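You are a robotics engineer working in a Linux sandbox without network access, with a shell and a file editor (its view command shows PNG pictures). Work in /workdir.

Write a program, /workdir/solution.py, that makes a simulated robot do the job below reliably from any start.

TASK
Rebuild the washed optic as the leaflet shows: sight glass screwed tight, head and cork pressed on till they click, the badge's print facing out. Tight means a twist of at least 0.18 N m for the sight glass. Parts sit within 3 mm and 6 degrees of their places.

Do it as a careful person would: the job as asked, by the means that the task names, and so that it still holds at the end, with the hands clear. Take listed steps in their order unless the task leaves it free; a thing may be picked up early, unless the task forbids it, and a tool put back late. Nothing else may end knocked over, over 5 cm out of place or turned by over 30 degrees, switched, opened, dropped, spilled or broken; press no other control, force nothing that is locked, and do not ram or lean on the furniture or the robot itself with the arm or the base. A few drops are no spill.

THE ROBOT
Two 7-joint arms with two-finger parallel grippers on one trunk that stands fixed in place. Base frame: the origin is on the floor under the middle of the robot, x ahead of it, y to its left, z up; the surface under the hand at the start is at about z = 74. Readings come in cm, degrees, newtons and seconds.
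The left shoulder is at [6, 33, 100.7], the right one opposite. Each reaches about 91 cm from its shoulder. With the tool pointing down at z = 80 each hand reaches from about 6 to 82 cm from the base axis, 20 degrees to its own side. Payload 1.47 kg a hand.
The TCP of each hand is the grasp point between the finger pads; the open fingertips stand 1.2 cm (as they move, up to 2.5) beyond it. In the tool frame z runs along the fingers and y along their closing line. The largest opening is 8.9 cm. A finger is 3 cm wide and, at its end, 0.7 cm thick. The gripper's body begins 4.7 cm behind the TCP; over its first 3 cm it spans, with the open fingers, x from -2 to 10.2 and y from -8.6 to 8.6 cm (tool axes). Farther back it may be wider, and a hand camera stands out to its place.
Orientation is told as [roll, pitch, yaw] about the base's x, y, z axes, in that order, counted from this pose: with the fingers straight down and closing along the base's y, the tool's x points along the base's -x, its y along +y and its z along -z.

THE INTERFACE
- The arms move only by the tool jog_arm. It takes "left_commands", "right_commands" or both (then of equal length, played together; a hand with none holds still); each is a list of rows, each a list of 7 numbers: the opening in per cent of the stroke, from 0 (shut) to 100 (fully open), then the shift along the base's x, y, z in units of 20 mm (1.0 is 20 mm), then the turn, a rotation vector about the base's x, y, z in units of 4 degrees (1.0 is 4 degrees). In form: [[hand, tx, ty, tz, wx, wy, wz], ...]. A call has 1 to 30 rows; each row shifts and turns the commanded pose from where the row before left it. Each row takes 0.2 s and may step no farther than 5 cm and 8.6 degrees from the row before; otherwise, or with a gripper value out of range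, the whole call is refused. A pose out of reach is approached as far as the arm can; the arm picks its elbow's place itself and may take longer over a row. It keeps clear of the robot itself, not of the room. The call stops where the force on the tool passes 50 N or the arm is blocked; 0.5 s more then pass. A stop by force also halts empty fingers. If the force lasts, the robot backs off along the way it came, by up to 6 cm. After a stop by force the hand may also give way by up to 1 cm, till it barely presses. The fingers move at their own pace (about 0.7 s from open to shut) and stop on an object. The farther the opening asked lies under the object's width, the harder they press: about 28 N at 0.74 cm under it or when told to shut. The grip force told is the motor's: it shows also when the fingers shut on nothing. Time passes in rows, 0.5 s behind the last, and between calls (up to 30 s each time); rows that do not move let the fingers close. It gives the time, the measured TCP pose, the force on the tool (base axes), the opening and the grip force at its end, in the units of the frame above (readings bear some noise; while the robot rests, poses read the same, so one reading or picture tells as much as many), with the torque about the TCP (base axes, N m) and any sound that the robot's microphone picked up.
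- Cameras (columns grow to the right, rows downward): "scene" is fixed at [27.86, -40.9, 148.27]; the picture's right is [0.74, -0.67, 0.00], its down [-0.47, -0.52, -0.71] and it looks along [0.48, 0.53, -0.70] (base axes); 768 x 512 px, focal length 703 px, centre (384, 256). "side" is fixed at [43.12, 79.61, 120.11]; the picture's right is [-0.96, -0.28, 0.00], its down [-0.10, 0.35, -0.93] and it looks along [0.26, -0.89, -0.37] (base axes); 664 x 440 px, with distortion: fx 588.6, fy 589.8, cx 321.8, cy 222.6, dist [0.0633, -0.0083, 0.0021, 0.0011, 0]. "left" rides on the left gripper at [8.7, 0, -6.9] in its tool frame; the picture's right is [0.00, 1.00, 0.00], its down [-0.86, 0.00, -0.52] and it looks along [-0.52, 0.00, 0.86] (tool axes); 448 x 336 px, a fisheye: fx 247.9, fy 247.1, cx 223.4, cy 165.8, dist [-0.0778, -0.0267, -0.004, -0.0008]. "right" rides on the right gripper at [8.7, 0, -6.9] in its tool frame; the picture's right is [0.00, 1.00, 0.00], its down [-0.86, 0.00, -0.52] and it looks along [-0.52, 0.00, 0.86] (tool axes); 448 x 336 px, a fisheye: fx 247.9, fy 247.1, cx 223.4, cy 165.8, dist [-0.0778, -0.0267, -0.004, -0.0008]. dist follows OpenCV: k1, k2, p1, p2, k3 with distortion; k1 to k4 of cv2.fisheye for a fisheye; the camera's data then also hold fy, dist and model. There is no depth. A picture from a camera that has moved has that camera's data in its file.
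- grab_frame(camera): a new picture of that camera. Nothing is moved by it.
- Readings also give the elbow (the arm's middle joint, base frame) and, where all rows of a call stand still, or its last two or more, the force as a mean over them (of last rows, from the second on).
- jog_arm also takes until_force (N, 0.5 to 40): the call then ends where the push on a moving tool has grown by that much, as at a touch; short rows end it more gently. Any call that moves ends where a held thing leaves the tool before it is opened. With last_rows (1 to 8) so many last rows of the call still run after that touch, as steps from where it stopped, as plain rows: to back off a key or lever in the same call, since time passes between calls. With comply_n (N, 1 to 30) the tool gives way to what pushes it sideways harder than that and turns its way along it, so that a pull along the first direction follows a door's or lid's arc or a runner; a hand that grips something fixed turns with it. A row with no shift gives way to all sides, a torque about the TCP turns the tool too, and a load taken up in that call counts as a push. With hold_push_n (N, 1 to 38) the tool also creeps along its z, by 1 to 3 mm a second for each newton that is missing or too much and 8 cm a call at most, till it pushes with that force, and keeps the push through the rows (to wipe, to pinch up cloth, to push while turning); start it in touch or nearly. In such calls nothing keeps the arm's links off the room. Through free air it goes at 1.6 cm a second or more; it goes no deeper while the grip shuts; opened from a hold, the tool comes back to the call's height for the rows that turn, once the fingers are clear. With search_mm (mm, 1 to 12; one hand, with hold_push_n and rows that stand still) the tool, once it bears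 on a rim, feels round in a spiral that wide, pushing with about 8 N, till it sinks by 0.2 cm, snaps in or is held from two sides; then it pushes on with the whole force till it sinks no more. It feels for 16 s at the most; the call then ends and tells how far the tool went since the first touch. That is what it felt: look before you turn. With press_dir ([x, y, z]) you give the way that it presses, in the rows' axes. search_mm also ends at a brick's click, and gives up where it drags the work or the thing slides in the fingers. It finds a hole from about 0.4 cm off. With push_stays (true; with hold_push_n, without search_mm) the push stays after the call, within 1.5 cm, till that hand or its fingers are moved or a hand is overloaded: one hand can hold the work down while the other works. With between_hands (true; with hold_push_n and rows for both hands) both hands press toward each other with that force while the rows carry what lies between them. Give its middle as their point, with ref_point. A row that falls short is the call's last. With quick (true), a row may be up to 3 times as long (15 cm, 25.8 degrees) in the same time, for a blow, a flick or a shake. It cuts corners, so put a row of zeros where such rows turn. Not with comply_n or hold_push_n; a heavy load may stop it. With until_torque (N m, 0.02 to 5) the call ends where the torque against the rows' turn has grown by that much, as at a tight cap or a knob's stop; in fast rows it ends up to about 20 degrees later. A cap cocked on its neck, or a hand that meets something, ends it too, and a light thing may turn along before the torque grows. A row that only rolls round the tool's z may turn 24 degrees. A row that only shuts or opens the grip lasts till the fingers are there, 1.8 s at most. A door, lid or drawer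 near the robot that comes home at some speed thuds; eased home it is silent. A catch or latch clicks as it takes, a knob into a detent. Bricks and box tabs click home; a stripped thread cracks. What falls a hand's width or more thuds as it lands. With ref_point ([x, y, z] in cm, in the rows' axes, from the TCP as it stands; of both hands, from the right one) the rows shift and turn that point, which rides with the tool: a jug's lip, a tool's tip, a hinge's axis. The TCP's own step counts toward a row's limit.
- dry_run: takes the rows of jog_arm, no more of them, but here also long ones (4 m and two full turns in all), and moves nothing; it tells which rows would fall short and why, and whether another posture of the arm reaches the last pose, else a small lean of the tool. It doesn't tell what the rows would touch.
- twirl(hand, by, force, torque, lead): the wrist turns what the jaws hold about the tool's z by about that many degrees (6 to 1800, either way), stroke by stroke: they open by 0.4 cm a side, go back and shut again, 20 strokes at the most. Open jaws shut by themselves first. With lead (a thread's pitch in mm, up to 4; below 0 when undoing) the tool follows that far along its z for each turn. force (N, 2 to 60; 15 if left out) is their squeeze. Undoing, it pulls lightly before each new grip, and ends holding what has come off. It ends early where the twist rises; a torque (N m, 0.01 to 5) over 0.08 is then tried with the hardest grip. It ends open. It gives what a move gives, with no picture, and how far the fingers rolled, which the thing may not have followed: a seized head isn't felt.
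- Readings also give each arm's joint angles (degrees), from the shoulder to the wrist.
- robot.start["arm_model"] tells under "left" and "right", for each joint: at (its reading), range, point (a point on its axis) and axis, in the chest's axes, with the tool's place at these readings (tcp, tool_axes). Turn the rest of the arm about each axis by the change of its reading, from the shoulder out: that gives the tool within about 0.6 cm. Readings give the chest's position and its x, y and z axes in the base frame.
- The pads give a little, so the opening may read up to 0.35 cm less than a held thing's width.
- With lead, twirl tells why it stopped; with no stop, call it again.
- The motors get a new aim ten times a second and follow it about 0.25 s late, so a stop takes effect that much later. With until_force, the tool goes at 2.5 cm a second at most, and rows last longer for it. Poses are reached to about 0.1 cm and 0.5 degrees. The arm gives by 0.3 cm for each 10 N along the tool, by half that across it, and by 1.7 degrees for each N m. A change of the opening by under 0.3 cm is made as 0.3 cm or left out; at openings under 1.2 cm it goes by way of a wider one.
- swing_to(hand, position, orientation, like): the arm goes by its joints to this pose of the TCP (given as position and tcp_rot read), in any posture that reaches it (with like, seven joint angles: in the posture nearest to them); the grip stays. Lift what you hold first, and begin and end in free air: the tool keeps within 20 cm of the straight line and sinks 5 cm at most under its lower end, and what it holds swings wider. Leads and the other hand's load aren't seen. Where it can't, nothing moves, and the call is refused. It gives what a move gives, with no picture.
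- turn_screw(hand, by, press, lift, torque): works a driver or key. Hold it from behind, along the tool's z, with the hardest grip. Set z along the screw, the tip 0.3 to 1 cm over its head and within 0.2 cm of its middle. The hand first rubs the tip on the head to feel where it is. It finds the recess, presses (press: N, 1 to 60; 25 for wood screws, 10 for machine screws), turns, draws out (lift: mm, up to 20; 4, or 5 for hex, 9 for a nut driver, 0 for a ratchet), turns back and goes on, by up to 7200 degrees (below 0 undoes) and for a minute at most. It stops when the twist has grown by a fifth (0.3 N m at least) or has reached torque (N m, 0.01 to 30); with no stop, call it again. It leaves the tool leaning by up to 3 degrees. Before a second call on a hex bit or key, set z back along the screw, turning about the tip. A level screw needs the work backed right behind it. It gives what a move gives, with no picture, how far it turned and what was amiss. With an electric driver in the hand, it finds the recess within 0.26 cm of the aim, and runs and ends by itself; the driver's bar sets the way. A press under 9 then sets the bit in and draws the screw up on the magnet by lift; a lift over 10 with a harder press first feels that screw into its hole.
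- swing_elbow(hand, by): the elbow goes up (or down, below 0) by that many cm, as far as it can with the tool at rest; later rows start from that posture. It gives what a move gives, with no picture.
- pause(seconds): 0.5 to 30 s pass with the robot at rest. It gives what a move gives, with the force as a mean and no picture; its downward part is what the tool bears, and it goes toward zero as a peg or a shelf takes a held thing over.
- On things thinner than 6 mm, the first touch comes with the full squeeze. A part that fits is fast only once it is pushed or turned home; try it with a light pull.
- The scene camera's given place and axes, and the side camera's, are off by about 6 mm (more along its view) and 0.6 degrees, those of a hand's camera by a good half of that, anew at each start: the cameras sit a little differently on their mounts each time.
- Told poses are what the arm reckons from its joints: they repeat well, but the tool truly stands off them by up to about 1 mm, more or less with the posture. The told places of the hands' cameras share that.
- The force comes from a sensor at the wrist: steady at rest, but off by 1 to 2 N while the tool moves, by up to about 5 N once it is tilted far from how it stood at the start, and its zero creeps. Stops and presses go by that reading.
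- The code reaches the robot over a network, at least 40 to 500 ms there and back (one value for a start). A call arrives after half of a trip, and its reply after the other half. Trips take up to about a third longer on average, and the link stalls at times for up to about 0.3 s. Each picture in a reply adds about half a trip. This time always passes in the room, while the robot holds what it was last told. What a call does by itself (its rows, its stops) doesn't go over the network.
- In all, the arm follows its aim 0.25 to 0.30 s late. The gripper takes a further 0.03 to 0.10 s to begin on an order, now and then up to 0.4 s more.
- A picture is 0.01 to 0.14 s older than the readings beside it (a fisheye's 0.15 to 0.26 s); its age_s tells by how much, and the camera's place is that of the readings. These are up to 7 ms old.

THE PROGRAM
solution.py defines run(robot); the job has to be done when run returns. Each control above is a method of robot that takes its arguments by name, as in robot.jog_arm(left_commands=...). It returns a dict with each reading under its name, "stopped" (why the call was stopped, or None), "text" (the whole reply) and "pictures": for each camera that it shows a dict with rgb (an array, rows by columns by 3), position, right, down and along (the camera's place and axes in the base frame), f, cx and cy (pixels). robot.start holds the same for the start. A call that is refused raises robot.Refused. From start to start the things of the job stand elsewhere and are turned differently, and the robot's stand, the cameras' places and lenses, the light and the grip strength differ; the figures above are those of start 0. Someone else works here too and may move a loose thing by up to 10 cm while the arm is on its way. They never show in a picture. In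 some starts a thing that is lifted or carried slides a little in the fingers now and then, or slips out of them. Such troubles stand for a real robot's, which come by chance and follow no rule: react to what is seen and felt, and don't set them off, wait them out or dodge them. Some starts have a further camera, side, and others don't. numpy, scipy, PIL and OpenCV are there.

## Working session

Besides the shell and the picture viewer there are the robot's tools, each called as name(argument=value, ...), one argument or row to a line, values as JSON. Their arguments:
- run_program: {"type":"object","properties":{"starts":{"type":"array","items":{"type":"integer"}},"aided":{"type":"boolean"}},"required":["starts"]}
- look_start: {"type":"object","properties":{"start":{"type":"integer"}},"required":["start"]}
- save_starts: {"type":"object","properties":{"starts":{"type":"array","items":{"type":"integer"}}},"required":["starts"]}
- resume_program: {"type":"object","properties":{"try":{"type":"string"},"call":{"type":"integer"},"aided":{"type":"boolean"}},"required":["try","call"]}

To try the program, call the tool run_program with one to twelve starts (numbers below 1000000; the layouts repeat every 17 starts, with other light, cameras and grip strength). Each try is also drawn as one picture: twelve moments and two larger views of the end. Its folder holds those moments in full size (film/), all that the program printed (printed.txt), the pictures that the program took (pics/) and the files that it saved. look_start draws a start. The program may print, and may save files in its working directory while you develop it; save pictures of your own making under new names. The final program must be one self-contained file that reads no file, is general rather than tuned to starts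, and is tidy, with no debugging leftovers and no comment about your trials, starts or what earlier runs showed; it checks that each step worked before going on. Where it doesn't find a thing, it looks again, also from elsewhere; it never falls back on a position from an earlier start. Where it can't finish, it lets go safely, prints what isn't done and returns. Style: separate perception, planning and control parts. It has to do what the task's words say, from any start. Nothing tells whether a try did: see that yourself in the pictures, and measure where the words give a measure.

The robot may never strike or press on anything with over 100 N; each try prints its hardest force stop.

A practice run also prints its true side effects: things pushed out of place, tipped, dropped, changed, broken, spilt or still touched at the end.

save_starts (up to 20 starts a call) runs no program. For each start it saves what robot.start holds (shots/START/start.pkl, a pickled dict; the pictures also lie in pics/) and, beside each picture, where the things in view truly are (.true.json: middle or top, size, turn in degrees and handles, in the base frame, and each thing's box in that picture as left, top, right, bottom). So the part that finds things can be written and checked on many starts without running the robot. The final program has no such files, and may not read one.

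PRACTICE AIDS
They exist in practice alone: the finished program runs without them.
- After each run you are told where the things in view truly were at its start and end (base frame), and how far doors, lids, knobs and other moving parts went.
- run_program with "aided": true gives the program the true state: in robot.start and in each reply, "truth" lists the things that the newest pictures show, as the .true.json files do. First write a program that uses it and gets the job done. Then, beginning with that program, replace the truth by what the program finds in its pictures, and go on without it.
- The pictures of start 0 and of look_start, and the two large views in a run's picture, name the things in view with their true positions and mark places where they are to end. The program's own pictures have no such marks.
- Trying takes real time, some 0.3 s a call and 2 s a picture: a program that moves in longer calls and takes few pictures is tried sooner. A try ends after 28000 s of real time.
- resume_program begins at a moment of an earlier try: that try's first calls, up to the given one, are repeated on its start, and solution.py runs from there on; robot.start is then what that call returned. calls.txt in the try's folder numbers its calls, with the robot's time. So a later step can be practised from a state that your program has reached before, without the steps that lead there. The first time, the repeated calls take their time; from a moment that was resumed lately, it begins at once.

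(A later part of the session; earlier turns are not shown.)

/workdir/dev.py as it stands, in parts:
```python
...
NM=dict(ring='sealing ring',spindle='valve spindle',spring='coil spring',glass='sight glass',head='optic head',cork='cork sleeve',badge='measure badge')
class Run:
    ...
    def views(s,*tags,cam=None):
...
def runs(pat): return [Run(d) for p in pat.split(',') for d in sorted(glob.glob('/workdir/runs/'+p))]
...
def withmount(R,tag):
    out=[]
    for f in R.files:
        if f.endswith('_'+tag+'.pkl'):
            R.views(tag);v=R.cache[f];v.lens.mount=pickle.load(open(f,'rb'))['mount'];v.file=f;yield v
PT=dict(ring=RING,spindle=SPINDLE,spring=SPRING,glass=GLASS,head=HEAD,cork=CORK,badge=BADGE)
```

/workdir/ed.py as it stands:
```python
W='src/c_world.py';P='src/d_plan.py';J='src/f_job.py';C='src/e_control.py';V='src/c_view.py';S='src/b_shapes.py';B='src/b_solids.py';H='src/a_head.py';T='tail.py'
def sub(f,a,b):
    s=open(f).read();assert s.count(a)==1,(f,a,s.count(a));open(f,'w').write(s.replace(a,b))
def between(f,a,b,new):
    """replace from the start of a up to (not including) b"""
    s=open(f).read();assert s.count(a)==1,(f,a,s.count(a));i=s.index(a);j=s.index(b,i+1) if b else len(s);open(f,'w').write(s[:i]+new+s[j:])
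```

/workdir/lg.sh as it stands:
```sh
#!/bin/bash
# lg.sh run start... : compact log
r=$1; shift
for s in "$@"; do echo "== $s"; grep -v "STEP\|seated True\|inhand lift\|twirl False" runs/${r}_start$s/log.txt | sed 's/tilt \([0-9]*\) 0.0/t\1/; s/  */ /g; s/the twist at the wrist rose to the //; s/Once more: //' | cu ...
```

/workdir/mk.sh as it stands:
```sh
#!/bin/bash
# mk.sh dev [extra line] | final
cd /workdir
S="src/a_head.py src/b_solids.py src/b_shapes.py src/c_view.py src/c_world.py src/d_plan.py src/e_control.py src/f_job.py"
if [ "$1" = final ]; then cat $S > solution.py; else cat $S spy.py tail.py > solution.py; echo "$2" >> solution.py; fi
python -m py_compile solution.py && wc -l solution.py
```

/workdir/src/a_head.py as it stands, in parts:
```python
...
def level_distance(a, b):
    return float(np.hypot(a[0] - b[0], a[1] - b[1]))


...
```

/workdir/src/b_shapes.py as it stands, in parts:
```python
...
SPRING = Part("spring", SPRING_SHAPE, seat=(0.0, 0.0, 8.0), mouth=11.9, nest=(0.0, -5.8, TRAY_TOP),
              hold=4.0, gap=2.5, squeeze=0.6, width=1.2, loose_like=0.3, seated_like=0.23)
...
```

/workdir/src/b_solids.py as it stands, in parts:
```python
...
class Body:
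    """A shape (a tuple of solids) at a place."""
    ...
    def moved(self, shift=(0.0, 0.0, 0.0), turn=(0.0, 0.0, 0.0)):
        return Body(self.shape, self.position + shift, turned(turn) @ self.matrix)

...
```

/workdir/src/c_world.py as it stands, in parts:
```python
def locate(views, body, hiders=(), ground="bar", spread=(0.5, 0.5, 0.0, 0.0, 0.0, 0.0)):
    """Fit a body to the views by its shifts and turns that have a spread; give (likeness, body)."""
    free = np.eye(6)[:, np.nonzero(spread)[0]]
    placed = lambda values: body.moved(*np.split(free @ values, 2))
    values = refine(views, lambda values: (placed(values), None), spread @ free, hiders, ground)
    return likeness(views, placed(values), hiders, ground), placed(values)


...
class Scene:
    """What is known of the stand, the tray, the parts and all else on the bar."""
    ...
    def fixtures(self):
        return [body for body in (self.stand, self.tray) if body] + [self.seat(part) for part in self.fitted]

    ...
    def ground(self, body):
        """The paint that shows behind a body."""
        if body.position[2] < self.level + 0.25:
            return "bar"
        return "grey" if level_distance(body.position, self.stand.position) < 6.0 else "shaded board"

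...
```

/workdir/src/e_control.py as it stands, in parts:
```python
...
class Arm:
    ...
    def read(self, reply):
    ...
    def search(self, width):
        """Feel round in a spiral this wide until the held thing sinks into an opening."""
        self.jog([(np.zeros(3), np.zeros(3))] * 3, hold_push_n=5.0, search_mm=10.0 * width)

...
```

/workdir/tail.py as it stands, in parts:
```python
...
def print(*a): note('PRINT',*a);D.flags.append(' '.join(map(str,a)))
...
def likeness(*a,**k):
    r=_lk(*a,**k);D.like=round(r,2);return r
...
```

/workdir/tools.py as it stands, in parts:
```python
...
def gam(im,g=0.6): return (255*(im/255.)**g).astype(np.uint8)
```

```bash
cd /workdir && cat > t8.py <<'E'
from dev import *
from multiprocessing import Pool
HH=dict(spindle=3.8,spring=1.5,glass=2.1,head=2.2,cork=1.2,badge=1.7)
def one(R):
    sc=Scene();sc.stand=Body(STAND,R.C);sc.tray=Body(TRAY,R.post);out=[]
    for k,nm in enumerate(HH):
        p=PT[nm];sc.fitted=list(PARTS[:k+1])
        for i,v in enumerate(withmount(R,nm+'_measure')):
            t=v.truth.get(NM[nm])
            if not t:out.append((nm,i%2,np.nan,R.start));continue
            b=Body(p.shape,np.array(t['centre'])-[0,0,HH[nm]])
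            if nm=='badge':b=b.moved(turn=(t['yaw']+90)*UP)
            if nm!='spring':s,b=locate([v],b,sc.fixtures(),sc.ground(b))
            else:s=likeness([v],b,sc.fixtures(),sc.ground(b))
            out.append((nm,i%2,s,R.start))
    return out
if __name__=='__main__':
    o=sum(Pool(4).map(one,runs('023*,024*,028*')),[])
    for nm in HH:
        for i in (0,1):
            a=sorted((round(s,2),st) for n,j,s,st in o if n==nm and j==i and np.isfinite(s));print(nm,i,PT[nm].loose_like,len(a),'nan',sum(1 for n,j,s,st in o if n==nm and j==i and not np.isfinite(s)),a[:4],a[len(a)//2])
E
OMP_NUM_THREADS=1 timeout 550 python t8.py; nproc
```

```text
spindle 0 0.5 24 nan 0 [(0.62, 16), (0.65, 11), (0.66, 19), (0.67, 22)] (0.72, 34)
spindle 1 0.5 24 nan 0 [(0.8, 42), (0.81, 13), (0.82, 11), (0.84, 14)] (0.86, 20)
spring 0 0.3 24 nan 0 [(0.3, 42), (0.36, 8), (0.44, 18), (0.45, 22)] (0.59, 23)
spring 1 0.3 24 nan 0 [(0.43, 40), (0.44, 13), (0.46, 11), (0.48, 18)] (0.62, 8)
glass 0 0.38 33 nan 0 [(0.62, 11), (0.69, 16), (0.71, 14), (0.71, 24)] (0.79, 38)
glass 1 0.38 33 nan 0 [(0.1, 40), (0.57, 18), (0.58, 35), (0.66, 11)] (0.76, 14)
head 0 0.42 48 nan 0 [(0.55, 38), (0.61, 16), (0.62, 14), (0.62, 14)] (0.74, 14)
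head 1 0.42 48 nan 0 [(0.55, 32), (0.58, 10), (0.58, 13), (0.59, 37)] (0.76, 37)
cork 0 0.6 40 nan 0 [(0.75, 38), (0.84, 24), (0.85, 13), (0.86, 8)] (0.9, 34)
cork 1 0.6 40 nan 0 [(0.0, 24), (0.79, 24), (0.8, 34), (0.82, 13)] (0.87, 21)
badge 0 0.55 22 nan 0 [(0.61, 8), (0.71, 13), (0.74, 42), (0.77, 38)] (0.81, 16)
badge 1 0.55 22 nan 0 [(0.77, 8), (0.77, 11), (0.78, 18), (0.78, 26)] (0.82, 19)
2
```

```bash
cd /workdir && python - <<'E'
from ed import *
between(W,"            if part is SPRING:  # its glinting","        return None\n\n    def spot_ring",'''            if part is not SPRING:  # whose glinting wire has no steady edges
                _, body = locate(views, body, hiders, ground)
            elif level_distance(body.position, last.position) < 0.5:
                body = last
            if (likeness(views[-1:], body, hiders, ground) or likeness(views, body, hiders, ground)) > part.loose_like:
                return body
''')
E
sed -n '/def spot(/,/return None/p' src/c_world.py; ./mk.sh dev
```

```text
    def spot(self, views, part, reach):
        """The part as close views show it within reach of its last place, or None."""
        last, hiders = self.loose[part], self.fixtures()
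        ground = self.ground(last)
        others = [body for other, body in self.loose.items() if other is not part]
        for _, body in scan(views, last, (reach, reach), hiders, ground, tile=4.0)[:3]:
            if any(level_distance(body.position, other.position) < 1.5 for other in others):
                continue
            if part is not SPRING:  # whose glinting wire has no steady edges
                _, body = locate(views, body, hiders, ground)
            elif level_distance(body.position, last.position) < 0.5:
                body = last
            if (likeness(views[-1:], body, hiders, ground) or likeness(views, body, hiders, ground)) > part.loose_like:
                return body
        return None
1625 solution.py
```

run_program(
  starts=[43,44,45,46,47,48,49,50,51,25,27,28],
  aided=true,
)

```text
start 43: the program ran to its end; ended at 621 s after 221 calls; force stops 0; side effects: none; picture: runs/033_start43/film.png
truly, at the start (base frame, cm): sealing ring middle [64.9, 15.9, 77.1], turned 90.0 degrees; valve spindle middle [69.5, 10.0, 78.3], turned 90.0 degrees; coil spring middle [63.7, 10.0, 77.7], turned 90.0 degrees; measure badge middle [69.5, 15.6, 76.2], turned -90.0 degrees; sight glass middle [69.6, -15.4, 76.1], turned 99.0 degrees; optic head middle [72.6, -22.2, 76.2], turned -75.0 degrees; cork sleeve middle [53.1, -18.2, 75.2], turned -71.0 degrees; tasting glass middle [58.0, -30.5, 77.5], turned 90.0 degrees; tasting glass middle [66.8, -30.5, 77.5], turned 90.0 degrees; thumb nut middle [62.0, 45.0, 91.2], turned -90.0 degrees
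truly, at the end (base frame, cm): sealing ring middle [61.5, -1.9, 81.8], turned 56.0 degrees; valve spindle middle [61.5, -2.0, 82.1], turned 63.0 degrees; coil spring middle [61.5, -2.1, 83.5], turned 66.0 degrees; measure badge middle [69.5, 15.6, 76.2], turned -90.0 degrees; sight glass middle [61.5, -2.0, 84.3], turned 102.0 degrees; optic head middle [72.6, -22.2, 76.2], turned -75.0 degrees; cork sleeve middle [53.1, -18.2, 75.2], turned -71.0 degrees; thumb nut middle [62.0, 55.0, 91.2], turned -90.0 degrees; top cover middle [62.0, 50.0, 90.5], turned -90.0 degrees; thumb nut middle [62.0, 45.0, 91.2], turned -90.0 degrees; steel barrel middle [62.0, 50.0, 83.7], turned -90.0 degrees; piston middle [62.0, 50.0, 87.6], turned -90.0 degrees
621s taps {} ['Once more: the sight glass has been moved.', 'Stopped: the sight glass does not screw home. Not fitted: sight glass, head, cork, badge.']

start 44: the program ran to its end; ended at 757 s after 382 calls; force stops 0; side effects: none; picture: runs/033_start44/film.png
truly, at the start (base frame, cm): sealing ring middle [68.8, 20.9, 77.2], turned 91.0 degrees; valve spindle middle [74.5, 15.0, 78.3], turned 90.0 degrees; coil spring middle [68.7, 15.0, 77.7], turned 90.0 degrees; measure badge middle [74.5, 20.6, 76.2], turned -90.0 degrees; sight glass middle [54.5, 17.4, 76.1], turned -155.0 degrees; optic head middle [69.7, -11.7, 76.2], turned 130.0 degrees; cork sleeve middle [79.0, -10.8, 75.2], turned 118.0 degrees; thumb nut middle [67.0, 50.0, 91.2], turned -90.0 degrees; top cover middle [67.0, 55.0, 90.5], turned -90.0 degrees; steel barrel middle [67.0, 55.0, 83.7], turned -90.0 degrees; piston middle [67.0, 55.0, 87.6], turned -90.0 degrees; thumb nut middle [67.0, 60.0, 91.2], turned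 -90.0 degrees
truly, at the end (base frame, cm): sealing ring middle [66.4, 3.0, 81.8], turned 82.0 degrees; valve spindle middle [66.5, 3.0, 82.1], turned 91.0 degrees; coil spring middle [66.5, 3.0, 83.5], turned 90.0 degrees; measure badge middle [61.9, 3.0, 81.7], turned -90.0 degrees; sight glass middle [66.5, 3.0, 84.1], turned -169.0 degrees; optic head middle [66.5, 3.0, 87.7], turned 129.0 degrees; cork sleeve middle [66.5, 3.0, 88.4], turned 113.0 degrees; thumb nut middle [67.0, 50.0, 91.2], turned -90.0 degrees; thumb nut middle [67.0, 60.0, 91.2], turned -90.0 degrees; top cover middle [67.0, 55.0, 90.5], turned -90.0 degrees
757s taps {'spindle': 5} ['The optic is rebuilt.']

start 45: the program ran to its end; ended at 691 s after 307 calls; force stops 0; side effects: none; picture: runs/033_start45/film.png
truly, at the start (base frame, cm): sealing ring middle [58.7, 20.8, 77.2], turned 90.0 degrees; valve spindle middle [64.5, 15.0, 78.3], turned 90.0 degrees; coil spring middle [58.7, 15.0, 77.7], turned 90.0 degrees; measure badge middle [64.5, 20.6, 76.2], turned -90.0 degrees; sight glass middle [73.6, 0.9, 76.1], turned -109.0 degrees; optic head middle [74.3, 19.9, 76.2], turned -13.0 degrees; cork sleeve middle [53.1, -10.8, 75.2], turned -93.0 degrees; thumb nut middle [57.0, 50.0, 91.2], turned -90.0 degrees; tasting glass middle [53.0, -25.5, 77.5], turned 90.0 degrees; top cover middle [57.0, 55.0, 90.5], turned -90.0 degrees; steel barrel middle [57.0, 55.0, 83.7], turned -90.0 degrees; piston middle [57.0, 55.0, 87.6], turned -90.0 degrees; tasting glass middle [61.8, -25.5, 77.5], turned 90.0 degrees; thumb nut middle [57.0, 60.0, 91.2], turned -90.0 degrees
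truly, at the end (base frame, cm): sealing ring middle [56.5, 2.9, 81.8], turned 85.0 degrees; valve spindle middle [56.5, 3.0, 82.1], turned 90.0 degrees; coil spring middle [56.5, 3.0, 83.5], turned 90.0 degrees; measure badge middle [51.9, 3.0, 81.7], turned -90.0 degrees; sight glass middle [56.5, 3.0, 84.1], turned -130.0 degrees; optic head middle [56.5, 3.0, 87.7], turned -16.0 degrees; cork sleeve middle [56.5, 3.0, 88.4], turned -93.0 degrees; thumb nut middle [57.0, 50.0, 91.2], turned -90.0 degrees; thumb nut middle [57.0, 60.0, 91.2], turned -90.0 degrees; top cover middle [57.0, 55.0, 90.5], turned -90.0 degrees; steel barrel middle [57.0, 55.0, 83.7], turned -90.0 degrees; piston middle [57.0, 55.0, 87.6], turned -90.0 degrees; valve cage middle [57.0, 55.0, 78.7], turned -90.0 degrees; flight board middle [56.0, -50.0, 75.1], turned -90.0 degrees
691s taps {'spindle': 1} ['The optic is rebuilt.']

start 46: the program ran to its end; ended at 648 s after 344 calls; force stops 0; side effects: none; picture: runs/033_start46/film.png
truly, at the start (base frame, cm): sealing ring middle [63.5, 14.5, 77.1], turned 80.0 degrees; valve spindle middle [69.5, 10.0, 78.3], turned 90.0 degrees; coil spring middle [63.7, 10.0, 77.7], turned 90.0 degrees; measure badge middle [69.5, 15.6, 76.2], turned -90.0 degrees; sight glass middle [54.9, -12.5, 76.1], turned -45.0 degrees; optic head middle [77.3, 10.9, 76.2], turned -114.0 degrees; cork sleeve middle [71.2, 2.1, 75.2], turned 166.0 degrees; tasting glass middle [58.0, -30.5, 77.5], turned 90.0 degrees; tasting glass middle [66.8, -30.5, 77.5], turned 90.0 degrees; thumb nut middle [62.0, 45.0, 91.2], turned -90.0 degrees; tasting glass middle [75.6, -30.5, 77.5], turned 90.0 degrees
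truly, at the end (base frame, cm): sealing ring middle [61.5, -2.0, 81.8], turned -6.0 degrees; valve spindle middle [61.5, -2.0, 82.1], turned 90.0 degrees; coil spring middle [61.5, -2.0, 83.5], turned 90.0 degrees; measure badge middle [56.9, -2.0, 81.7], turned -90.0 degrees; sight glass middle [61.5, -2.0, 84.1], turned -81.0 degrees; optic head middle [61.5, -2.0, 87.7], turned -115.0 degrees; cork sleeve middle [61.5, -2.0, 88.4], turned -19.0 degrees; thumb nut middle [62.0, 55.0, 91.2], turned -90.0 degrees; top cover middle [62.0, 50.0, 90.5], turned -90.0 degrees; thumb nut middle [62.0, 45.0, 91.2], turned -90.0 degrees; steel barrel middle [62.0, 50.0, 83.7], turned -90.0 degrees; piston middle [62.0, 50.0, 87.6], turned -90.0 degrees
648s taps {} ['The optic is rebuilt.']

start 47: the program ran to its end; ended at 822 s after 404 calls; force stops 0; side effects: none; picture: runs/033_start47/film.png
truly, at the start (base frame, cm): sealing ring middle [64.3, 20.5, 77.2], turned 83.0 degrees; valve spindle middle [69.5, 15.0, 78.3], turned 90.0 degrees; coil spring middle [63.7, 15.0, 77.7], turned 90.0 degrees; measure badge middle [69.5, 20.6, 76.2], turned -90.0 degrees; sight glass middle [76.4, 7.4, 76.1], turned 106.0 degrees; optic head middle [75.1, -1.7, 76.2], turned 54.0 degrees; cork sleeve middle [70.0, -16.9, 75.2], turned -146.0 degrees; tasting glass middle [58.0, -25.5, 77.5], turned 90.0 degrees; thumb nut middle [62.0, 60.0, 91.2], turned -90.0 degrees; top cover middle [62.0, 55.0, 90.5], turned -90.0 degrees; thumb nut middle [62.0, 50.0, 91.2], turned -90.0 degrees; tasting glass middle [66.8, -25.5, 77.5], turned 90.0 degrees; steel barrel middle [62.0, 55.0, 83.7], turned -90.0 degrees; piston middle [62.0, 55.0, 87.6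], turned -90.0 degrees; valve cage middle [62.0, 55.0, 78.7], turned -90.0 degrees; tasting glass middle [75.6, -25.5, 77.5], turned 90.0 degrees
truly, at the end (base frame, cm): sealing ring middle [61.5, 3.0, 81.8], turned 71.0 degrees; valve spindle middle [61.5, 3.0, 82.1], turned 90.0 degrees; coil spring middle [61.5, 3.1, 83.5], turned 90.0 degrees; measure badge middle [56.9, 3.0, 81.7], turned -90.0 degrees; sight glass middle [61.5, 3.0, 84.1], turned 154.0 degrees; optic head middle [61.5, 3.0, 87.7], turned -179.0 degrees; cork sleeve middle [61.5, 3.0, 88.4], turned -71.0 degrees; thumb nut middle [62.0, 50.0, 91.2], turned -90.0 degrees; thumb nut middle [62.0, 60.0, 91.2], turned -90.0 degrees; top cover middle [62.0, 55.0, 90.5], turned -90.0 degrees; steel barrel middle [62.0, 55.0, 83.7], turned -90.0 degrees; piston middle [62.0, 55.0, 87.6], turned -90.0 degrees
822s taps {'badge': 2} ['The optic is rebuilt.']

start 48: the program ran to its end; ended at 685 s after 340 calls; force stops 0; side effects: none; picture: runs/033_start48/film.png
truly, at the start (base frame, cm): sealing ring middle [63.3, 10.6, 77.2], turned 93.0 degrees; valve spindle middle [69.5, 5.0, 78.3], turned 90.0 degrees; coil spring middle [63.7, 5.0, 77.7], turned 90.0 degrees; measure badge middle [69.5, 10.6, 76.2], turned -90.0 degrees; sight glass middle [45.6, 6.0, 76.1], turned -170.0 degrees; optic head middle [70.4, -3.0, 76.2], turned 16.0 degrees; cork sleeve middle [46.6, -2.1, 75.2], turned 76.0 degrees; thumb nut middle [62.0, 40.0, 91.2], turned -90.0 degrees; top cover middle [62.0, 45.0, 90.5], turned -90.0 degrees; steel barrel middle [62.0, 45.0, 83.7], turned -90.0 degrees; thumb nut middle [62.0, 50.0, 91.2], turned -90.0 degrees; piston middle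 [62.0, 45.0, 87.6], turned -90.0 degrees; valve cage middle [62.0, 45.0, 78.7], turned -90.0 degrees; scrap tray middle [76.5, 26.0, 75.3], turned -90.0 degrees
truly, at the end (base frame, cm): sealing ring middle [61.4, -6.9, 81.8], turned 93.0 degrees; valve spindle middle [61.5, -7.0, 82.1], turned 90.0 degrees; coil spring middle [61.6, -7.0, 83.5], turned 90.0 degrees; measure badge middle [56.9, -7.0, 81.7], turned -90.0 degrees; sight glass middle [61.5, -7.0, 84.1], turned -176.0 degrees; optic head middle [61.5, -7.0, 87.7], turned 141.0 degrees; cork sleeve middle [61.5, -7.0, 88.4], turned 75.0 degrees; thumb nut middle [62.0, 50.0, 91.2], turned -90.0 degrees; top cover middle [62.0, 45.0, 90.5], turned -90.0 degrees; thumb nut middle [62.0, 40.0, 91.2], turned -90.0 degrees; steel barrel middle [62.0, 45.0, 83.7], turned -90.0 degrees; piston middle [62.0, 45.0, 87.6], turned -90.0 degrees
685s taps {'cork': 3} ['The optic is rebuilt.']

start 49: the program ran to its end; ended at 737 s after 401 calls; force stops 0; side effects: none; picture: runs/033_start49/film.png
truly, at the start (base frame, cm): sealing ring middle [69.8, 20.5, 77.1], turned 70.0 degrees; valve spindle middle [74.5, 15.0, 78.3], turned 90.0 degrees; coil spring middle [68.7, 15.0, 77.7], turned 90.0 degrees; measure badge middle [74.5, 20.6, 76.2], turned -90.0 degrees; sight glass middle [51.6, -13.2, 76.1], turned -165.0 degrees; optic head middle [75.6, -17.3, 76.2], turned -149.0 degrees; cork sleeve middle [77.7, -1.4, 75.2], turned 118.0 degrees; tasting glass middle [63.0, -25.5, 77.5], turned 90.0 degrees; thumb nut middle [67.0, 60.0, 91.2], turned -90.0 degrees; top cover middle [67.0, 55.0, 90.5], turned -90.0 degrees; thumb nut middle [67.0, 50.0, 91.2], turned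 -90.0 degrees; steel barrel middle [67.0, 55.0, 83.7], turned -90.0 degrees; tasting glass middle [71.8, -25.5, 77.5], turned 90.0 degrees; piston middle [67.0, 55.0, 87.6], turned -90.0 degrees; valve cage middle [67.0, 55.0, 78.7], turned -90.0 degrees
truly, at the end (base frame, cm): sealing ring middle [66.5, 3.0, 81.8], turned 145.0 degrees; valve spindle middle [66.5, 3.0, 82.1], turned 90.0 degrees; coil spring middle [66.4, 3.1, 83.5], turned 90.0 degrees; measure badge middle [61.9, 3.0, 81.7], turned -90.0 degrees; sight glass middle [66.5, 3.0, 84.1], turned -170.0 degrees; optic head middle [66.5, 3.0, 87.7], turned -72.0 degrees; cork sleeve middle [66.5, 3.0, 88.4], turned -132.0 degrees; thumb nut middle [67.0, 50.0, 91.2], turned -90.0 degrees; thumb nut middle [67.0, 60.0, 91.2], turned -90.0 degrees; top cover middle [67.0, 55.0, 90.5], turned -90.0 degrees
737s taps {'cork': 4} ['Once more: the sealing ring is not in the fingers.', 'The optic is rebuilt.']

start 50: the program ran to its end; ended at 773 s after 372 calls; force stops 0; side effects: none; picture: runs/033_start50/film.png
truly, at the start (base frame, cm): sealing ring middle [58.2, 10.9, 77.2], turned 98.0 degrees; valve spindle middle [64.5, 5.0, 78.3], turned 90.0 degrees; coil spring middle [58.7, 5.0, 77.7], turned 90.0 degrees; measure badge middle [64.5, 10.6, 76.2], turned -90.0 degrees; sight glass middle [60.8, -16.5, 76.1], turned 149.0 degrees; optic head middle [65.3, -25.7, 76.2], turned -158.0 degrees; cork sleeve middle [44.9, -21.0, 75.2], turned 144.0 degrees; tasting glass middle [53.0, -35.5, 77.5], turned 90.0 degrees; tasting glass middle [61.8, -35.5, 77.5], turned 90.0 degrees; thumb nut middle [57.0, 40.0, 91.2], turned -90.0 degrees; top cover middle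 [57.0, 45.0, 90.5], turned -90.0 degrees; tasting glass middle [70.6, -35.5, 77.5], turned 90.0 degrees; red miniature middle [70.5, -44.0, 79.3], turned -90.0 degrees; steel barrel middle [57.0, 45.0, 83.7], turned -90.0 degrees; piston middle [57.0, 45.0, 87.6], turned -90.0 degrees; blue miniature middle [70.5, -50.6, 79.3], turned -90.0 degrees
truly, at the end (base frame, cm): sealing ring middle [56.5, -7.0, 81.8], turned 105.0 degrees; valve spindle middle [56.5, -7.0, 82.1], turned 90.0 degrees; coil spring middle [56.6, -7.0, 83.5], turned 90.0 degrees; measure badge middle [51.9, -6.9, 81.7], turned -90.0 degrees; sight glass middle [56.5, -7.0, 84.1], turned 52.0 degrees; optic head middle [56.5, -7.0, 87.7], turned -90.0 degrees; cork sleeve middle [56.5, -7.0, 88.4], turned 144.0 degrees; thumb nut middle [57.0, 50.0, 91.2], turned -90.0 degrees; top cover middle [57.0, 45.0, 90.5], turned -90.0 degrees; thumb nut middle [57.0, 40.0, 91.2], turned -90.0 degrees; steel barrel middle [57.0, 45.0, 83.7], turned -90.0 degrees; piston middle [57.0, 45.0, 87.6], turned -90.0 degrees; valve cage middle [57.0, 45.0, 78.7], turned -90.0 degrees; tasting glass middle [53.0, -35.5, 77.5], turned 90.0 degrees; flight board middle [56.0, -60.0, 75.1], turned -90.0 degrees
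773s taps {'spindle': 1} ['The optic is rebuilt.']

start 51: the program ran to its end; ended at 749 s after 422 calls; force stops 0; side effects: none; picture: runs/033_start51/film.png
truly, at the start (base frame, cm): sealing ring middle [63.5, 26.2, 77.2], turned 91.0 degrees; valve spindle middle [69.5, 20.0, 78.3], turned 90.0 degrees; coil spring middle [63.7, 20.0, 77.7], turned 90.0 degrees; measure badge middle [69.5, 25.6, 76.2], turned -90.0 degrees; sight glass middle [65.2, -12.3, 76.1], turned -94.0 degrees; optic head middle [73.6, 8.0, 76.2], turned -17.0 degrees; cork sleeve middle [80.1, 3.7, 75.2], turned 122.0 degrees; thumb nut middle [62.0, 55.0, 91.2], turned -90.0 degrees; tasting glass middle [58.0, -20.5, 77.5], turned 90.0 degrees; top cover middle [62.0, 60.0, 90.5], turned -90.0 degrees; steel barrel middle [62.0, 60.0, 83.7], turned -90.0 degrees; piston middle [62.0, 60.0, 87.6], turned -90.0 degrees; thumb nut middle [62.0, 65.0, 91.2], turned -90.0 degrees; tasting glass middle [66.8, -20.5, 77.5], turned 90.0 degrees
truly, at the end (base frame, cm): sealing ring middle [61.5, 8.1, 81.8], turned -22.0 degrees; valve spindle middle [61.5, 8.0, 82.1], turned 81.0 degrees; coil spring middle [61.4, 8.0, 83.5], turned 88.0 degrees; measure badge middle [56.9, 8.1, 81.7], turned -90.0 degrees; sight glass middle [61.5, 8.0, 84.1], turned -14.0 degrees; optic head middle [61.5, 8.0, 87.7], turned -57.0 degrees; cork sleeve middle [61.5, 8.0, 88.4], turned 111.0 degrees; thumb nut middle [62.0, 55.0, 91.2], turned -90.0 degrees; top cover middle [62.0, 60.0, 90.5], turned -90.0 degrees; thumb nut middle [62.0, 65.0, 91.2], turned -90.0 degrees; steel barrel middle [62.0, 60.0, 83.7], turned -90.0 degrees; piston middle [62.0, 60.0,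 87.6], turned -90.0 degrees
749s taps {'spindle': 8, 'cork': 5} ['The optic is rebuilt.']

start 25: the program ran to its end; ended at 628 s after 303 calls; force stops 0; side effects: none; picture: runs/033_start25/film.png
truly, at the start (base frame, cm): sealing ring middle [58.7, 6.8, 77.1], turned 79.0 degrees; valve spindle middle [64.5, 0.0, 78.3], turned 90.0 degrees; coil spring middle [58.7, 0.0, 77.7], turned 90.0 degrees; measure badge middle [64.5, 5.6, 76.2], turned -90.0 degrees; sight glass middle [67.8, -5.4, 76.1], turned 64.0 degrees; optic head middle [68.1, -15.6, 76.2], turned 18.0 degrees; cork sleeve middle [51.0, -3.4, 75.2], turned 94.0 degrees; thumb nut middle [57.0, 35.0, 91.2], turned -90.0 degrees; top cover middle [57.0, 40.0, 90.5], turned -90.0 degrees; thumb nut middle [57.0, 45.0, 91.2], turned -90.0 degrees; steel barrel middle [57.0, 40.0, 83.7], turned -90.0 degrees; piston middle [57.0, 40.0, 87.6], turned -90.0 degrees; tasting glass middle [53.0, -40.5, 77.5], turned 90.0 degrees; scrap tray middle [71.5, 21.0, 75.3], turned -90.0 degrees; tasting glass middle [61.8, -40.5, 77.5], turned 90.0 degrees
truly, at the end (base frame, cm): sealing ring middle [56.5, -12.0, 81.8], turned 172.0 degrees; valve spindle middle [56.5, -12.0, 82.1], turned 90.0 degrees; coil spring middle [56.5, -12.0, 83.5], turned 90.0 degrees; measure badge middle [51.9, -12.0, 81.7], turned -90.0 degrees; sight glass middle [56.5, -12.0, 84.1], turned 95.0 degrees; optic head middle [56.5, -12.0, 87.7], turned 104.0 degrees; cork sleeve middle [56.5, -12.0, 88.4], turned 166.0 degrees; thumb nut middle [57.0, 45.0, 91.2], turned -90.0 degrees; top cover middle [57.0, 40.0, 90.5], turned -90.0 degrees; thumb nut middle [57.0, 35.0, 91.2], turned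 -90.0 degrees; steel barrel middle [57.0, 40.0, 83.7], turned -90.0 degrees; piston middle [57.0, 40.0, 87.6], turned -90.0 degrees; tasting glass middle [53.0, -40.5, 77.5], turned 90.0 degrees; valve cage middle [57.0, 40.0, 78.7], turned -90.0 degrees
628s taps {'cork': 2, 'badge': 1} ['SLID badge [ 0.19 -0.04  0.48]', 'The optic is rebuilt.']

start 27: the program ran to its end; ended at 475 s after 188 calls; force stops 0; side effects: none; picture: runs/033_start27/film.png
truly, at the start (base frame, cm): sealing ring middle [68.8, 20.9, 77.2], turned 91.0 degrees; valve spindle middle [74.5, 15.0, 78.3], turned 90.0 degrees; coil spring middle [68.7, 15.0, 77.7], turned 90.0 degrees; measure badge middle [74.5, 20.6, 76.2], turned -90.0 degrees; sight glass middle [54.5, 17.5, 76.1], turned -155.0 degrees; optic head middle [69.7, -11.7, 76.2], turned 130.0 degrees; cork sleeve middle [79.1, -10.8, 75.2], turned 118.0 degrees; thumb nut middle [67.0, 50.0, 91.2], turned -90.0 degrees; flight board middle [66.0, -50.0, 75.1], turned -90.0 degrees
truly, at the end (base frame, cm): sealing ring middle [68.8, 20.9, 77.2], turned 91.0 degrees; valve spindle middle [74.5, 15.0, 78.3], turned 90.0 degrees; coil spring middle [68.7, 15.0, 77.7], turned 90.0 degrees; measure badge middle [74.5, 20.6, 76.2], turned -90.0 degrees; sight glass middle [54.5, 17.5, 76.1], turned -155.0 degrees; optic head middle [69.7, -11.7, 76.2], turned 130.0 degrees; cork sleeve middle [79.1, -10.8, 75.2], turned 118.0 degrees; thumb nut middle [67.0, 50.0, 91.2], turned -90.0 degrees; thumb nut middle [67.0, 60.0, 91.2], turned -90.0 degrees; top cover middle [67.0, 55.0, 90.5], turned -90.0 degrees
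474s taps {} ['Once more: the sealing ring is not where it was.', 'Once more: the sealing ring is not where it was.', 'Once more: the sealing ring is not where it was.', 'Stopped: the sealing ring is not to be seen. Not fitted: sealing ring, valve spindle, spring, sight glass, head, cork, badge.']

start 28: the program ran to its end; ended at 854 s after 498 calls; force stops 0; side effects: none; picture: runs/033_start28/film.png
truly, at the start (base frame, cm): sealing ring middle [58.7, 20.8, 77.2], turned 90.0 degrees; valve spindle middle [64.5, 15.0, 78.3], turned 90.0 degrees; coil spring middle [58.7, 15.0, 77.7], turned 90.0 degrees; measure badge middle [64.5, 20.6, 76.2], turned -90.0 degrees; sight glass middle [73.6, 0.9, 76.1], turned -109.0 degrees; optic head middle [74.3, 19.9, 76.2], turned -13.0 degrees; cork sleeve middle [53.2, -10.8, 75.2], turned -93.0 degrees; thumb nut middle [57.0, 50.0, 91.2], turned -90.0 degrees; tasting glass middle [53.0, -25.5, 77.5], turned 90.0 degrees; top cover middle [57.0, 55.0, 90.5], turned -90.0 degrees; tasting glass middle [61.8, -25.5, 77.5], turned 90.0 degrees
truly, at the end (base frame, cm): sealing ring middle [56.5, 3.1, 81.8], turned 84.0 degrees; valve spindle middle [56.5, 3.0, 82.1], turned 90.0 degrees; coil spring middle [56.4, 3.0, 83.5], turned 90.0 degrees; measure badge middle [44.8, -12.0, 75.7], turned -90.0 degrees; sight glass middle [56.5, 3.0, 84.1], turned -130.0 degrees; optic head middle [56.5, 3.0, 87.7], turned -15.0 degrees; cork sleeve middle [56.5, 3.0, 88.4], turned -93.0 degrees; thumb nut middle [57.0, 50.0, 91.2], turned -90.0 degrees; thumb nut middle [57.0, 60.0, 91.2], turned -90.0 degrees; top cover middle [57.0, 55.0, 90.5], turned -90.0 degrees; steel barrel middle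 [57.0, 55.0, 83.7], turned -90.0 degrees; piston middle [57.0, 55.0, 87.6], turned -90.0 degrees; valve cage middle [57.0, 55.0, 78.7], turned -90.0 degrees; flight board middle [56.0, -50.0, 75.1], turned -90.0 degrees
854s taps {'spindle': 1, 'cork': 2, 'badge': 60} ['Stopped: the badge does not go into its slot. Not fitted: badge.']
```

```bash
cd /workdir; ./lg.sh 033 43 27 | cut -c1-1800; ./lg.sh 033 28 | tr '|' '\n' | grep -v "^$" | awk 'NR<=4 || /badge/ || NR>=22' | cut -c1-110 | head -28; grep -n -B3 -A1 "twir" runs/033_start43/calls.log | cut -c1-300 | grep -v "#   twirl"
```

```text
== 43
 nests [ 0.03 -0.05 -0.03] [ 0.03 -0.06 -0.03] [ 0.02 -0.05 -0.03]| stand [61.45 -1.97 73.97] err [-0.05 0.03 -0.03] -0.06 tray 0.06 left mount [-0.19 -0.08 0.33 0.15 0.49 0.14]| ring 3.0 [-0.01 -0.03 -0.07] tilt 22 23.1 0.88| inhand over [-0.13 -0.03 0.04] tilt 3 w 1.89 g 9.1| spot 2.0 [-0.03 0.02 -0.03] t0 0.77| took left yaw 0 lean 0 [-0.07 0. 8.07]| inhand over [-0.03 0.03 -0.1 ] tilt 0 w 0.59 g 27.2| spot 2.0 [ 0.03 -0.06 -0.03] t0 0.63| took left yaw 0 lean 0 [-0. 0. 4.05]| inhand over [ 0.03 -0.01 -0.07] tilt 0 w 1.18 g 17.9| spot 2.0 None None| spot 12.0 [-0.1 0.24 -0.03] t0 0.74| PRINT the sight glass has been moved.| spot 2.0 [ 0.12 0.05 -0.03] t0 0.77| took right yaw -32 lean 0 [-0.04 0.03 4.49]| spot 2.0 [ 0.12 -0.05 -0.03] t0 0.77| took left yaw 0 lean 0 [0.02 0. 4.64]| inhand over [ 0.15 0.01 -0.01] tilt 0 w 3.55 g 27.2| PRINT Stopped: the sight glass does not screw home. Not fitted: sight glass, head, cork, badge.|
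== 27
 nests [-12.2 -50.34 -0.04] [ -0.6 -50.34 -0.04] [-12.2 -61.54 -0.04]| stand [66.49 2.93 73.96] err [-0.01 -0.07 -0.04] -0.13 tray -179.96 right mount [-0.15 0.33 -1.08 -0.05 -0. 0.12]| ring 3.0 None None| ring 10.0 None None| PRINT the sealing ring is not where it was.| ring 3.0 None None| ring 10.0 None None| PRINT the sealing ring is not where it was.| ring 3.0 None None| ring 10.0 None None| PRINT the sealing ring is not where it was.| PRINT Stopped: the sealing ring is not to be seen. Not fitted: sealing ring, valve spindle, spring, sight glass, head, cork, badge.|
== 28
 nests [ 0.05 -0.03 0. ] [ 0.05 -0.03 0. ] [ 0.04 -0.03 0. ]
 stand [56.49 3.02 74. ] err [-0.01 0.02 0. ] -0.18 tray 0.03 left mount [-0.15 0.04 -0.41 -0.03 -0.1 0.22]
 ring 3.0 [-0.01 0.01 -0.09] tilt 0 0.3 0.91
 inhand over [0.17 0.05 0.03] tilt 0 w 1.16 g 27.7
 press True 90.28
 top head 0.05
 spot 2.0 [-0.09 -0. 0. ] t0 0.85
 took left yaw 0 lean 0 [0.03 0. 3.45]
 inhand over [0.02 0.03 0.05] tilt 0 w 2.05 g 27.2
 blocked [0. 0.] [-0.03 -0.09 -1.36]
 blocked [0.01 0.03] [ 0.05 -0.02 -1.3 ]
 press True 90.67
 top head -0.01
 spot 2.0 [ 0.04 -0.02 0. ] t0 0.7
 took left yaw 0 lean 0 [0.02 0. 4.49]
 inhand over [0.01 0. 0.04] tilt 0 w 3.59 g 27.2
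 blocked [0. 0.] [ 0.01 -0.01 -1.2 ]
 blocked [-0.08 0. ] [-0.06 -0.06 -1.2 ]
 blocked [0.09 0.02] [ 0.12 -0.1 -1.21]
 blocked [0.06 0.07] [ 0.11 0.04 -1.2 ]
 blocked [-0.13 0.09] [-0.1 -0.03 -1.19]
 blocked [-0.05 0.15] [-0.03 0.03 -1.2 ]
 blocked [-0.19 0.11] [-0.19 0.05 -1.18]
 blocked [0.04 0.1 ] [ 0.07 0.07 -1.21]
 blocked [0.18 0.06] [ 0.25 -0.12 -1.2 ]
 blocked [-0.14 0.18] [-0.09 0.14 -1.22]
 blocked [0.16 0.1 ] [ 0.18 0.05 -1.22]
237-209 357s l grab {'camera': 'left'} ->  
238-#   inhand over [ 0.15  0.01 -0.01] tilt 0 w 3.55 g 27.2 
239-210 360s l jog_ 14r g2.80 d[0.0,0.0,-2.0] t[0.0,0.0,0.0] {'until_force': 2.5} -> [61.47,-1.95,87.11] [0.1,-0.1,0.1] F[0.4,-0.2,1.0] w3.51 g27.2 ['stopped in row 11 (lef']
240:211 422s l twir {'hand': 'left','by': 1400.0,'force': 20.0,'torque': 0.28,'lead': 1.5} -> [61.43,-2.0,87.26] [0.0,-0.5,-20.8] F[0.4,0.0,0.3] w5.37 g0.0 ['fingers rolled: 920.0','strokes: 6']
242:212 484s l twir {'hand': 'left','by': 1400.0,'force': 20.0,'torque': 0.28,'lead': 1.5} -> [61.46,-1.97,87.3] [-0.2,-0.2,-21.2] F[0.7,0.1,-0.1] w5.37 g0.1 ['fingers rolled: 900.0','strokes: 6']
244:213 546s l twir {'hand': 'left','by': 1400.0,'force': 20.0,'torque': 0.28,'lead': 1.5} -> [61.5,-1.98,87.38] [-1.2,-0.3,-21.4] F[0.8,0.2,0.0] w5.29 g0.0 ['fingers rolled: 900.0','strokes: 6']
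246:214 609s l twir {'hand': 'left','by': 1400.0,'force': 20.0,'torque': 0.28,'lead': 1.5} -> [61.63,-1.95,87.36] [-0.8,-0.2,-22.2] F[0.5,0.5,-0.3] w5.37 g0.0 ['fingers rolled: 900.0','strokes: 6']
248-215 610s l jog_ 1r g5.50 d[0.0,0.0,0.0] t[0.0,0.0,0.0]  -> [61.62,-1.95,87.36] [-0.8,-0.2,-22.2] F[0.6,0.5,-0.4] w5.37 g0.0 
```

```bash
cd /workdir && cat > t9.py <<'E'
from dev import *
for R in runs('033*,028*,024*'):
    for v in withmount(R,'badge_over'):
        t=v.truth.get('measure badge')
        if t:print(R.start,'yaw',t['yaw'],'tilt',t['tilt'],'size',t['size'],np.array(t['centre'])-R.C-[SLOT_X,0,0],'hand',round(v.pose.yaw,2),v.pose.tilt[:2],'taps',open(R.d+'/log.txt').read().split('STEP badge')[1].count('blocked'))
E
python t9.py; awk '/STEP badge/{f=1} f' runs/033_start28/calls.log | grep -v "^#" | sed -n '13,34p' | cut -c1-200
```

```text
25 yaw -90.0 tilt 1 size [3.6, 0.3, 3.4] [-0.08  0.    9.6 ] hand 0.2 [-0.1 -0.1] taps 1
28 yaw -90.0 tilt 0 size [3.6, 0.3, 3.4] [ 0.02  0.1  10.1 ] hand -0.3 [-0.1 -0.1] taps 60
44 yaw -90.0 tilt 0 size [3.6, 0.3, 3.4] [ 0.02  0.   10.1 ] hand -0.2 [-0.1 -0.1] taps 0
45 yaw -90.0 tilt 0 size [3.6, 0.3, 3.4] [-0.08  0.   10.1 ] hand -0.1 [0. 0.] taps 0
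46 yaw -90.0 tilt 0 size [3.6, 0.3, 3.4] [ 0.02  0.   10.  ] hand -0.1 [-0.1 -0.4] taps 0
47 yaw -90.0 tilt 0 size [3.6, 0.3, 3.4] [ 0.12  0.   10.1 ] hand 0.1 [-0.3 -0.1] taps 2
48 yaw -90.0 tilt 0 size [3.6, 0.3, 3.4] [ 0.02  0.   10.  ] hand -0.1 [-0.2  0.2] taps 0
49 yaw -90.0 tilt 0 size [3.6, 0.3, 3.4] [ 0.02  0.   10.1 ] hand -0.1 [ 0.3 -0.2] taps 0
50 yaw -90.0 tilt 0 size [3.6, 0.3, 3.4] [ 0.02  0.1  10.1 ] hand 0.0 [ 0.1 -0.2] taps 0
51 yaw -90.0 tilt 0 size [3.6, 0.3, 3.4] [ 0.02  0.1  10.  ] hand 0.1 [0.2 0.2] taps 0
35 yaw -91.0 tilt 0 size [3.6, 0.3, 3.4] [ 0.02  0.   10.1 ] hand -0.3 [ 0.2 -0.1] taps 1
36 yaw -90.0 tilt 0 size [3.6, 0.3, 3.4] [-0.08  0.   10.1 ] hand -0.1 [0.1 0.1] taps 1
37 yaw -90.0 tilt 0 size [3.6, 0.3, 3.4] [ 0.02  0.   10.1 ] hand -0.3 [ 0.3 -0.1] taps 0
38 yaw -90.0 tilt 0 size [3.6, 0.3, 3.4] [ 0.02  0.   10.  ] hand -0.1 [-0.1 -0.1] taps 1
39 yaw -91.0 tilt 0 size [3.6, 0.3, 3.4] [ 0.02  0.1  10.1 ] hand -0.6 [0.1 0.2] taps 0
40 yaw -90.0 tilt 0 size [3.6, 0.3, 3.4] [-0.08  0.1  10.2 ] hand -0.2 [-0.1  0. ] taps 1
41 yaw -90.0 tilt 0 size [3.6, 0.3, 3.4] [-0.08  0.1   9.9 ] hand 0.1 [0.2 0. ] taps 0
42 yaw -90.0 tilt 0 size [3.6, 0.3, 3.4] [-0.08  0.   10.1 ] hand 0.1 [-0.   0.1] taps 1
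18 yaw -90.0 tilt 0 size [3.6, 0.3, 3.4] [0.02 0.1  9.7 ] hand 0.2 [-0.1 -0.1] taps 2
19 yaw -90.0 tilt 0 size [3.6, 0.3, 3.4] [-0.08  0.    9.7 ] hand 0.2 [-0.1 -0.2] taps 3
21 yaw -90.0 tilt 0 size [3.6, 0.3, 3.4] [-0.08  0.    9.7 ] hand 0.1 [0.2 0.1] taps 0
23 yaw -90.0 tilt 0 size [3.6, 0.3, 3.4] [0.02 0.1  9.7 ] hand 0.1 [0. 0.] taps 0
24 yaw -90.0 tilt 0 size [3.6, 0.3, 3.4] [0.12 0.1  9.8 ] hand -0.2 [0.1 0.1] taps 1
26 yaw -90.0 tilt 1 size [3.6, 0.3, 3.4] [-0.18  0.    9.4 ] hand 0.3 [-0.2 -0. ] taps 11
32 yaw -90.0 tilt 0 size [3.6, 0.3, 3.4] [-0.08  0.1   9.6 ] hand -0.2 [ 0.2 -0. ] taps 0
34 yaw -90.0 tilt 0 size [3.6, 0.3, 3.4] [0.02 0.   9.7 ] hand 0.1 [ 0.2 -0.1] taps 0
295 553s l jog_ 1r g5.00 d[0.05,0.1,0.12] t[0.0,0.0,0.0]  -> [64.56,20.62,83.02] [0.0,-0.2,0.2] F[0.4,-0.6,0.4] w4.97 g0.0 
296 555s l jog_ 9r g5.00 d[-0.02,-0.04,-4.02] t[0.0,0.0,0.0] {'until_force': 4.0} -> [64.56,20.62,78.96] [0.1,-0.1,0.2] F[0.0,-0.5,0.4] w4.97 g0.1 
297 557s l jog_ 1r g2.80 d[0.0,0.0,0.0] t[0.0,0.0,0.0]  -> [64.56,20.61,78.99] [0.0,-0.2,0.2] F[0.4,-0.6,0.1] w3.59 g27.4 
298 558s l jog_ 4r g2.80 d[0.0,0.0,1.0] t[0.0,0.0,0.0] {'until_force': 10.0} -> [64.53,20.6,80.07] [0.0,-0.2,0.2] F[0.2,-0.6,0.2] w3.59 g27.5 
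299 560s l jog_ 4r g2.80 d[0.0,0.0,4.0] t[0.0,0.0,0.0]  -> [64.59,20.63,84.0] [0.1,-0.1,0.2] F[0.3,-0.4,0.0] w3.59 g27.7 
300 560s l grab {'camera': 'left'} ->  
301 561s l jog_ 2r g2.80 d[0.0,0.0,5.0] t[-2.9,-13.7,-0.0]  -> [64.53,20.65,89.0] [-2.7,-13.7,0.6] F[0.5,-0.4,-0.1] w3.59 g27.3 
302 562s l jog_ 3r g2.80 d[0.06,-0.02,7.36] t[0.0,0.0,0.0]  -> [64.59,20.6,96.29] [-2.8,-13.6,0.6] F[0.1,-1.1,-0.3] w3.59 g27.4 
303 564s l jog_ 8r g2.80 d[-12.7,-17.56,0.07] t[2.7,13.6,-0.4]  -> [51.95,2.97,96.48] [-0.1,-0.1,-0.2] F[0.5,0.0,-0.3] w3.59 g27.6 
304 566s l jog_ 4r g2.80 d[-0.06,0.07,-9.09] t[0.0,0.0,0.0]  -> [51.85,2.98,87.35] [-0.2,-0.2,-0.3] F[0.9,-0.9,0.4] w3.59 g27.6 
305 567s l jog_ 4r g2.80 d[0.04,0.06,-0.46] t[0.0,0.0,0.0]  -> [51.93,3.1,86.93] [-0.1,-0.1,-0.3] F[0.5,-0.5,0.2] w3.59 g27.2 
306 567s l grab {'camera': 'left'} ->  
307 569s l jog_ 5r g2.80 d[-0.04,-0.06,-0.4] t[0.0,0.0,0.0]  -> [51.87,3.07,86.5] [-0.1,-0.1,-0.3] F[0.0,-0.6,0.3] w3.59 g26.8 
308 571s l jog_ 21r g2.80 d[0.0,0.0,-2.41] t[0.0,0.0,0.0] {'until_force': 2.0} -> [51.9,3.03,85.69] [-0.1,-0.1,-0.3] F[0.4,-0.3,0.3] w3.59 g27.8 ['stopped in row 10 (lef']
309 572s l jog_ 1r g2.80 d[0.0,0.0,0.8] t[0.0,0.0,0.0]  -> [51.84,3.08,86.45] [-0.1,-0.1,-0.3] F[0.3,-0.1,0.3] w3.59 g27.3 
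310 574s l jog_ 5r g2.80 d[-0.03,-0.04,-0.4] t[0.0,0.0,0.0]  -> [51.85,3.0,86.15] [-0.1,-0.1,-0.3] F[0.5,-0.3,-0.1] w3.59 g27.7 
311 576s l jog_ 18r g2.80 d[0.0,0.0,-2.06] t[0.0,0.0,0.0] {'until_force': 2.0} -> [51.83,2.98,85.69] [-0.1,-0.1,-0.3] F[0.2,-0.6,0.5] w3.59 g27.5 ['stopped in row 6 (left']
312 576s l jog_ 1r g2.80 d[0.0,0.0,0.8] t[0.0,0.0,0.0]  -> [51.79,3.06,86.5] [-0.1,-0.1,-0.3] F[0.3,-0.5,0.1] w3.59 g27.3 
313 578s l jog_ 5r g2.80 d[0.19,-0.0,-0.4] t[0.0,0.0,0.0]  -> [51.97,2.96,86.13] [-0.1,-0.1,-0.3] F[0.2,-0.6,0.1] w3.59 g27.7 
314 580s l jog_ 17r g2.80 d[0.0,0.0,-2.04] t[0.0,0.0,0.0] {'until_force': 2.0} -> [52.01,2.94,85.68] [-0.1,-0.1,-0.3] F[0.4,-0.7,0.7] w3.59 g27.2 ['stopped in row 6 (left']
315 580s l jog_ 1r g2.80 d[0.0,0.0,0.81] t[0.0,0.0,0.0]  -> [51.98,3.03,86.54] [-0.1,-0.2,-0.3] F[0.6,-0.4,0.2] w3.59 g27.6 
316 582s l jog_ 5r g2.80 d[-0.02,0.08,-0.4] t[0.0,0.0,0.0]  -> [52.0,3.12,86.1] [-0.1,-0.2,-0.2] F[0.4,-0.8,0.5] w3.59 g27.1 
```

```bash
cd /workdir && cat > t10.py <<'E'
import re,numpy as np,sys
L=open('runs/033_start28/calls.log').read().split('STEP badge')[1].splitlines()
P=[]
for l in L:
    if "'until_force': 2.0" in l:
        m=re.search(r'-> (\[.*?\]) (\[.*?\]) F(\[.*?\])',l);P.append(sum([eval(m.group(i)) for i in (1,2,3)],[]))
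P=np.array(P);np.set_printoptions(precision=2,suppress=True,linewidth=150)
o=P[:,:2]-[51.88,3.0];k=np.argsort(np.hypot(*o.T))
print(np.c_[k,o[k],P[k,2:]][:22])
E
python t10.py; python - <<'E'
import sys;sys.path.insert(0,'/workdir')
from dev import *
ims=[]
for R in runs('033_start28,033_start45'):
    for v in withmount(R,'badge_over'):
        ims.append(gam(cv2.resize(v.rgb[130:300,140:310,::-1],None,fx=3,fy=3,interpolation=cv2.INTER_CUBIC),.55))
cv2.imwrite('/workdir/v/a.png',np.hstack(ims))
E
```

```text
[[27.    0.02  0.   85.67 -0.1  -0.1  -0.3   0.1  -0.7   0.3 ]
 [ 0.    0.02  0.03 85.69 -0.1  -0.1  -0.3   0.4  -0.3   0.3 ]
 [13.    0.02 -0.03 85.67 -0.1  -0.1  -0.3   0.5  -0.4   0.5 ]
 [34.    0.05  0.   85.65 -0.1  -0.1  -0.2   0.3  -0.5   0.4 ]
 [ 1.   -0.05 -0.02 85.69 -0.1  -0.1  -0.3   0.2  -0.6   0.5 ]
 [ 5.   -0.02  0.07 85.69 -0.1  -0.1  -0.3   0.4  -0.4   0.5 ]
 [ 4.   -0.09  0.01 85.7  -0.1  -0.1  -0.3   0.1  -0.3   0.6 ]
 [40.   -0.07  0.07 85.64 -0.1  -0.1  -0.3   0.4  -0.8   0.7 ]
 [17.   -0.05  0.11 85.69 -0.1  -0.1  -0.3   0.2  -0.4   0.8 ]
 [11.    0.12 -0.03 85.64 -0.1  -0.1  -0.3   0.1  -0.3   0.1 ]
 [48.   -0.13 -0.02 85.63 -0.1  -0.1  -0.3   0.2  -0.6   0.8 ]
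 [ 7.    0.08  0.11 85.68 -0.1  -0.1  -0.2   0.3  -0.5   0.4 ]
 [19.   -0.1  -0.1  85.66 -0.1  -0.1  -0.3   0.   -0.2   0.3 ]
 [ 2.    0.13 -0.06 85.68 -0.1  -0.1  -0.3   0.4  -0.7   0.7 ]
 [ 3.    0.12  0.08 85.69 -0.1  -0.1  -0.3   0.8  -0.8   0.7 ]
 [20.    0.08 -0.13 85.66 -0.1  -0.1  -0.3   0.   -0.4   0.9 ]
 [59.    0.17 -0.03 85.63 -0.1  -0.1  -0.2   0.2  -0.3   1.  ]
 [14.    0.04  0.17 85.68 -0.1  -0.1  -0.3   0.4  -0.5   0.6 ]
 [24.   -0.04 -0.17 85.68 -0.1  -0.1  -0.3   0.1  -0.6   0.6 ]
 [15.   -0.18  0.01 85.68 -0.1  -0.1  -0.3   0.1  -0.2   0.2 ]
 [21.   -0.15  0.11 85.68 -0.1  -0.1  -0.3   0.5  -0.7   0.6 ]
 [ 9.   -0.08  0.18 85.67 -0.1  -0.1  -0.3   0.2  -0.4   0.7 ]]
```

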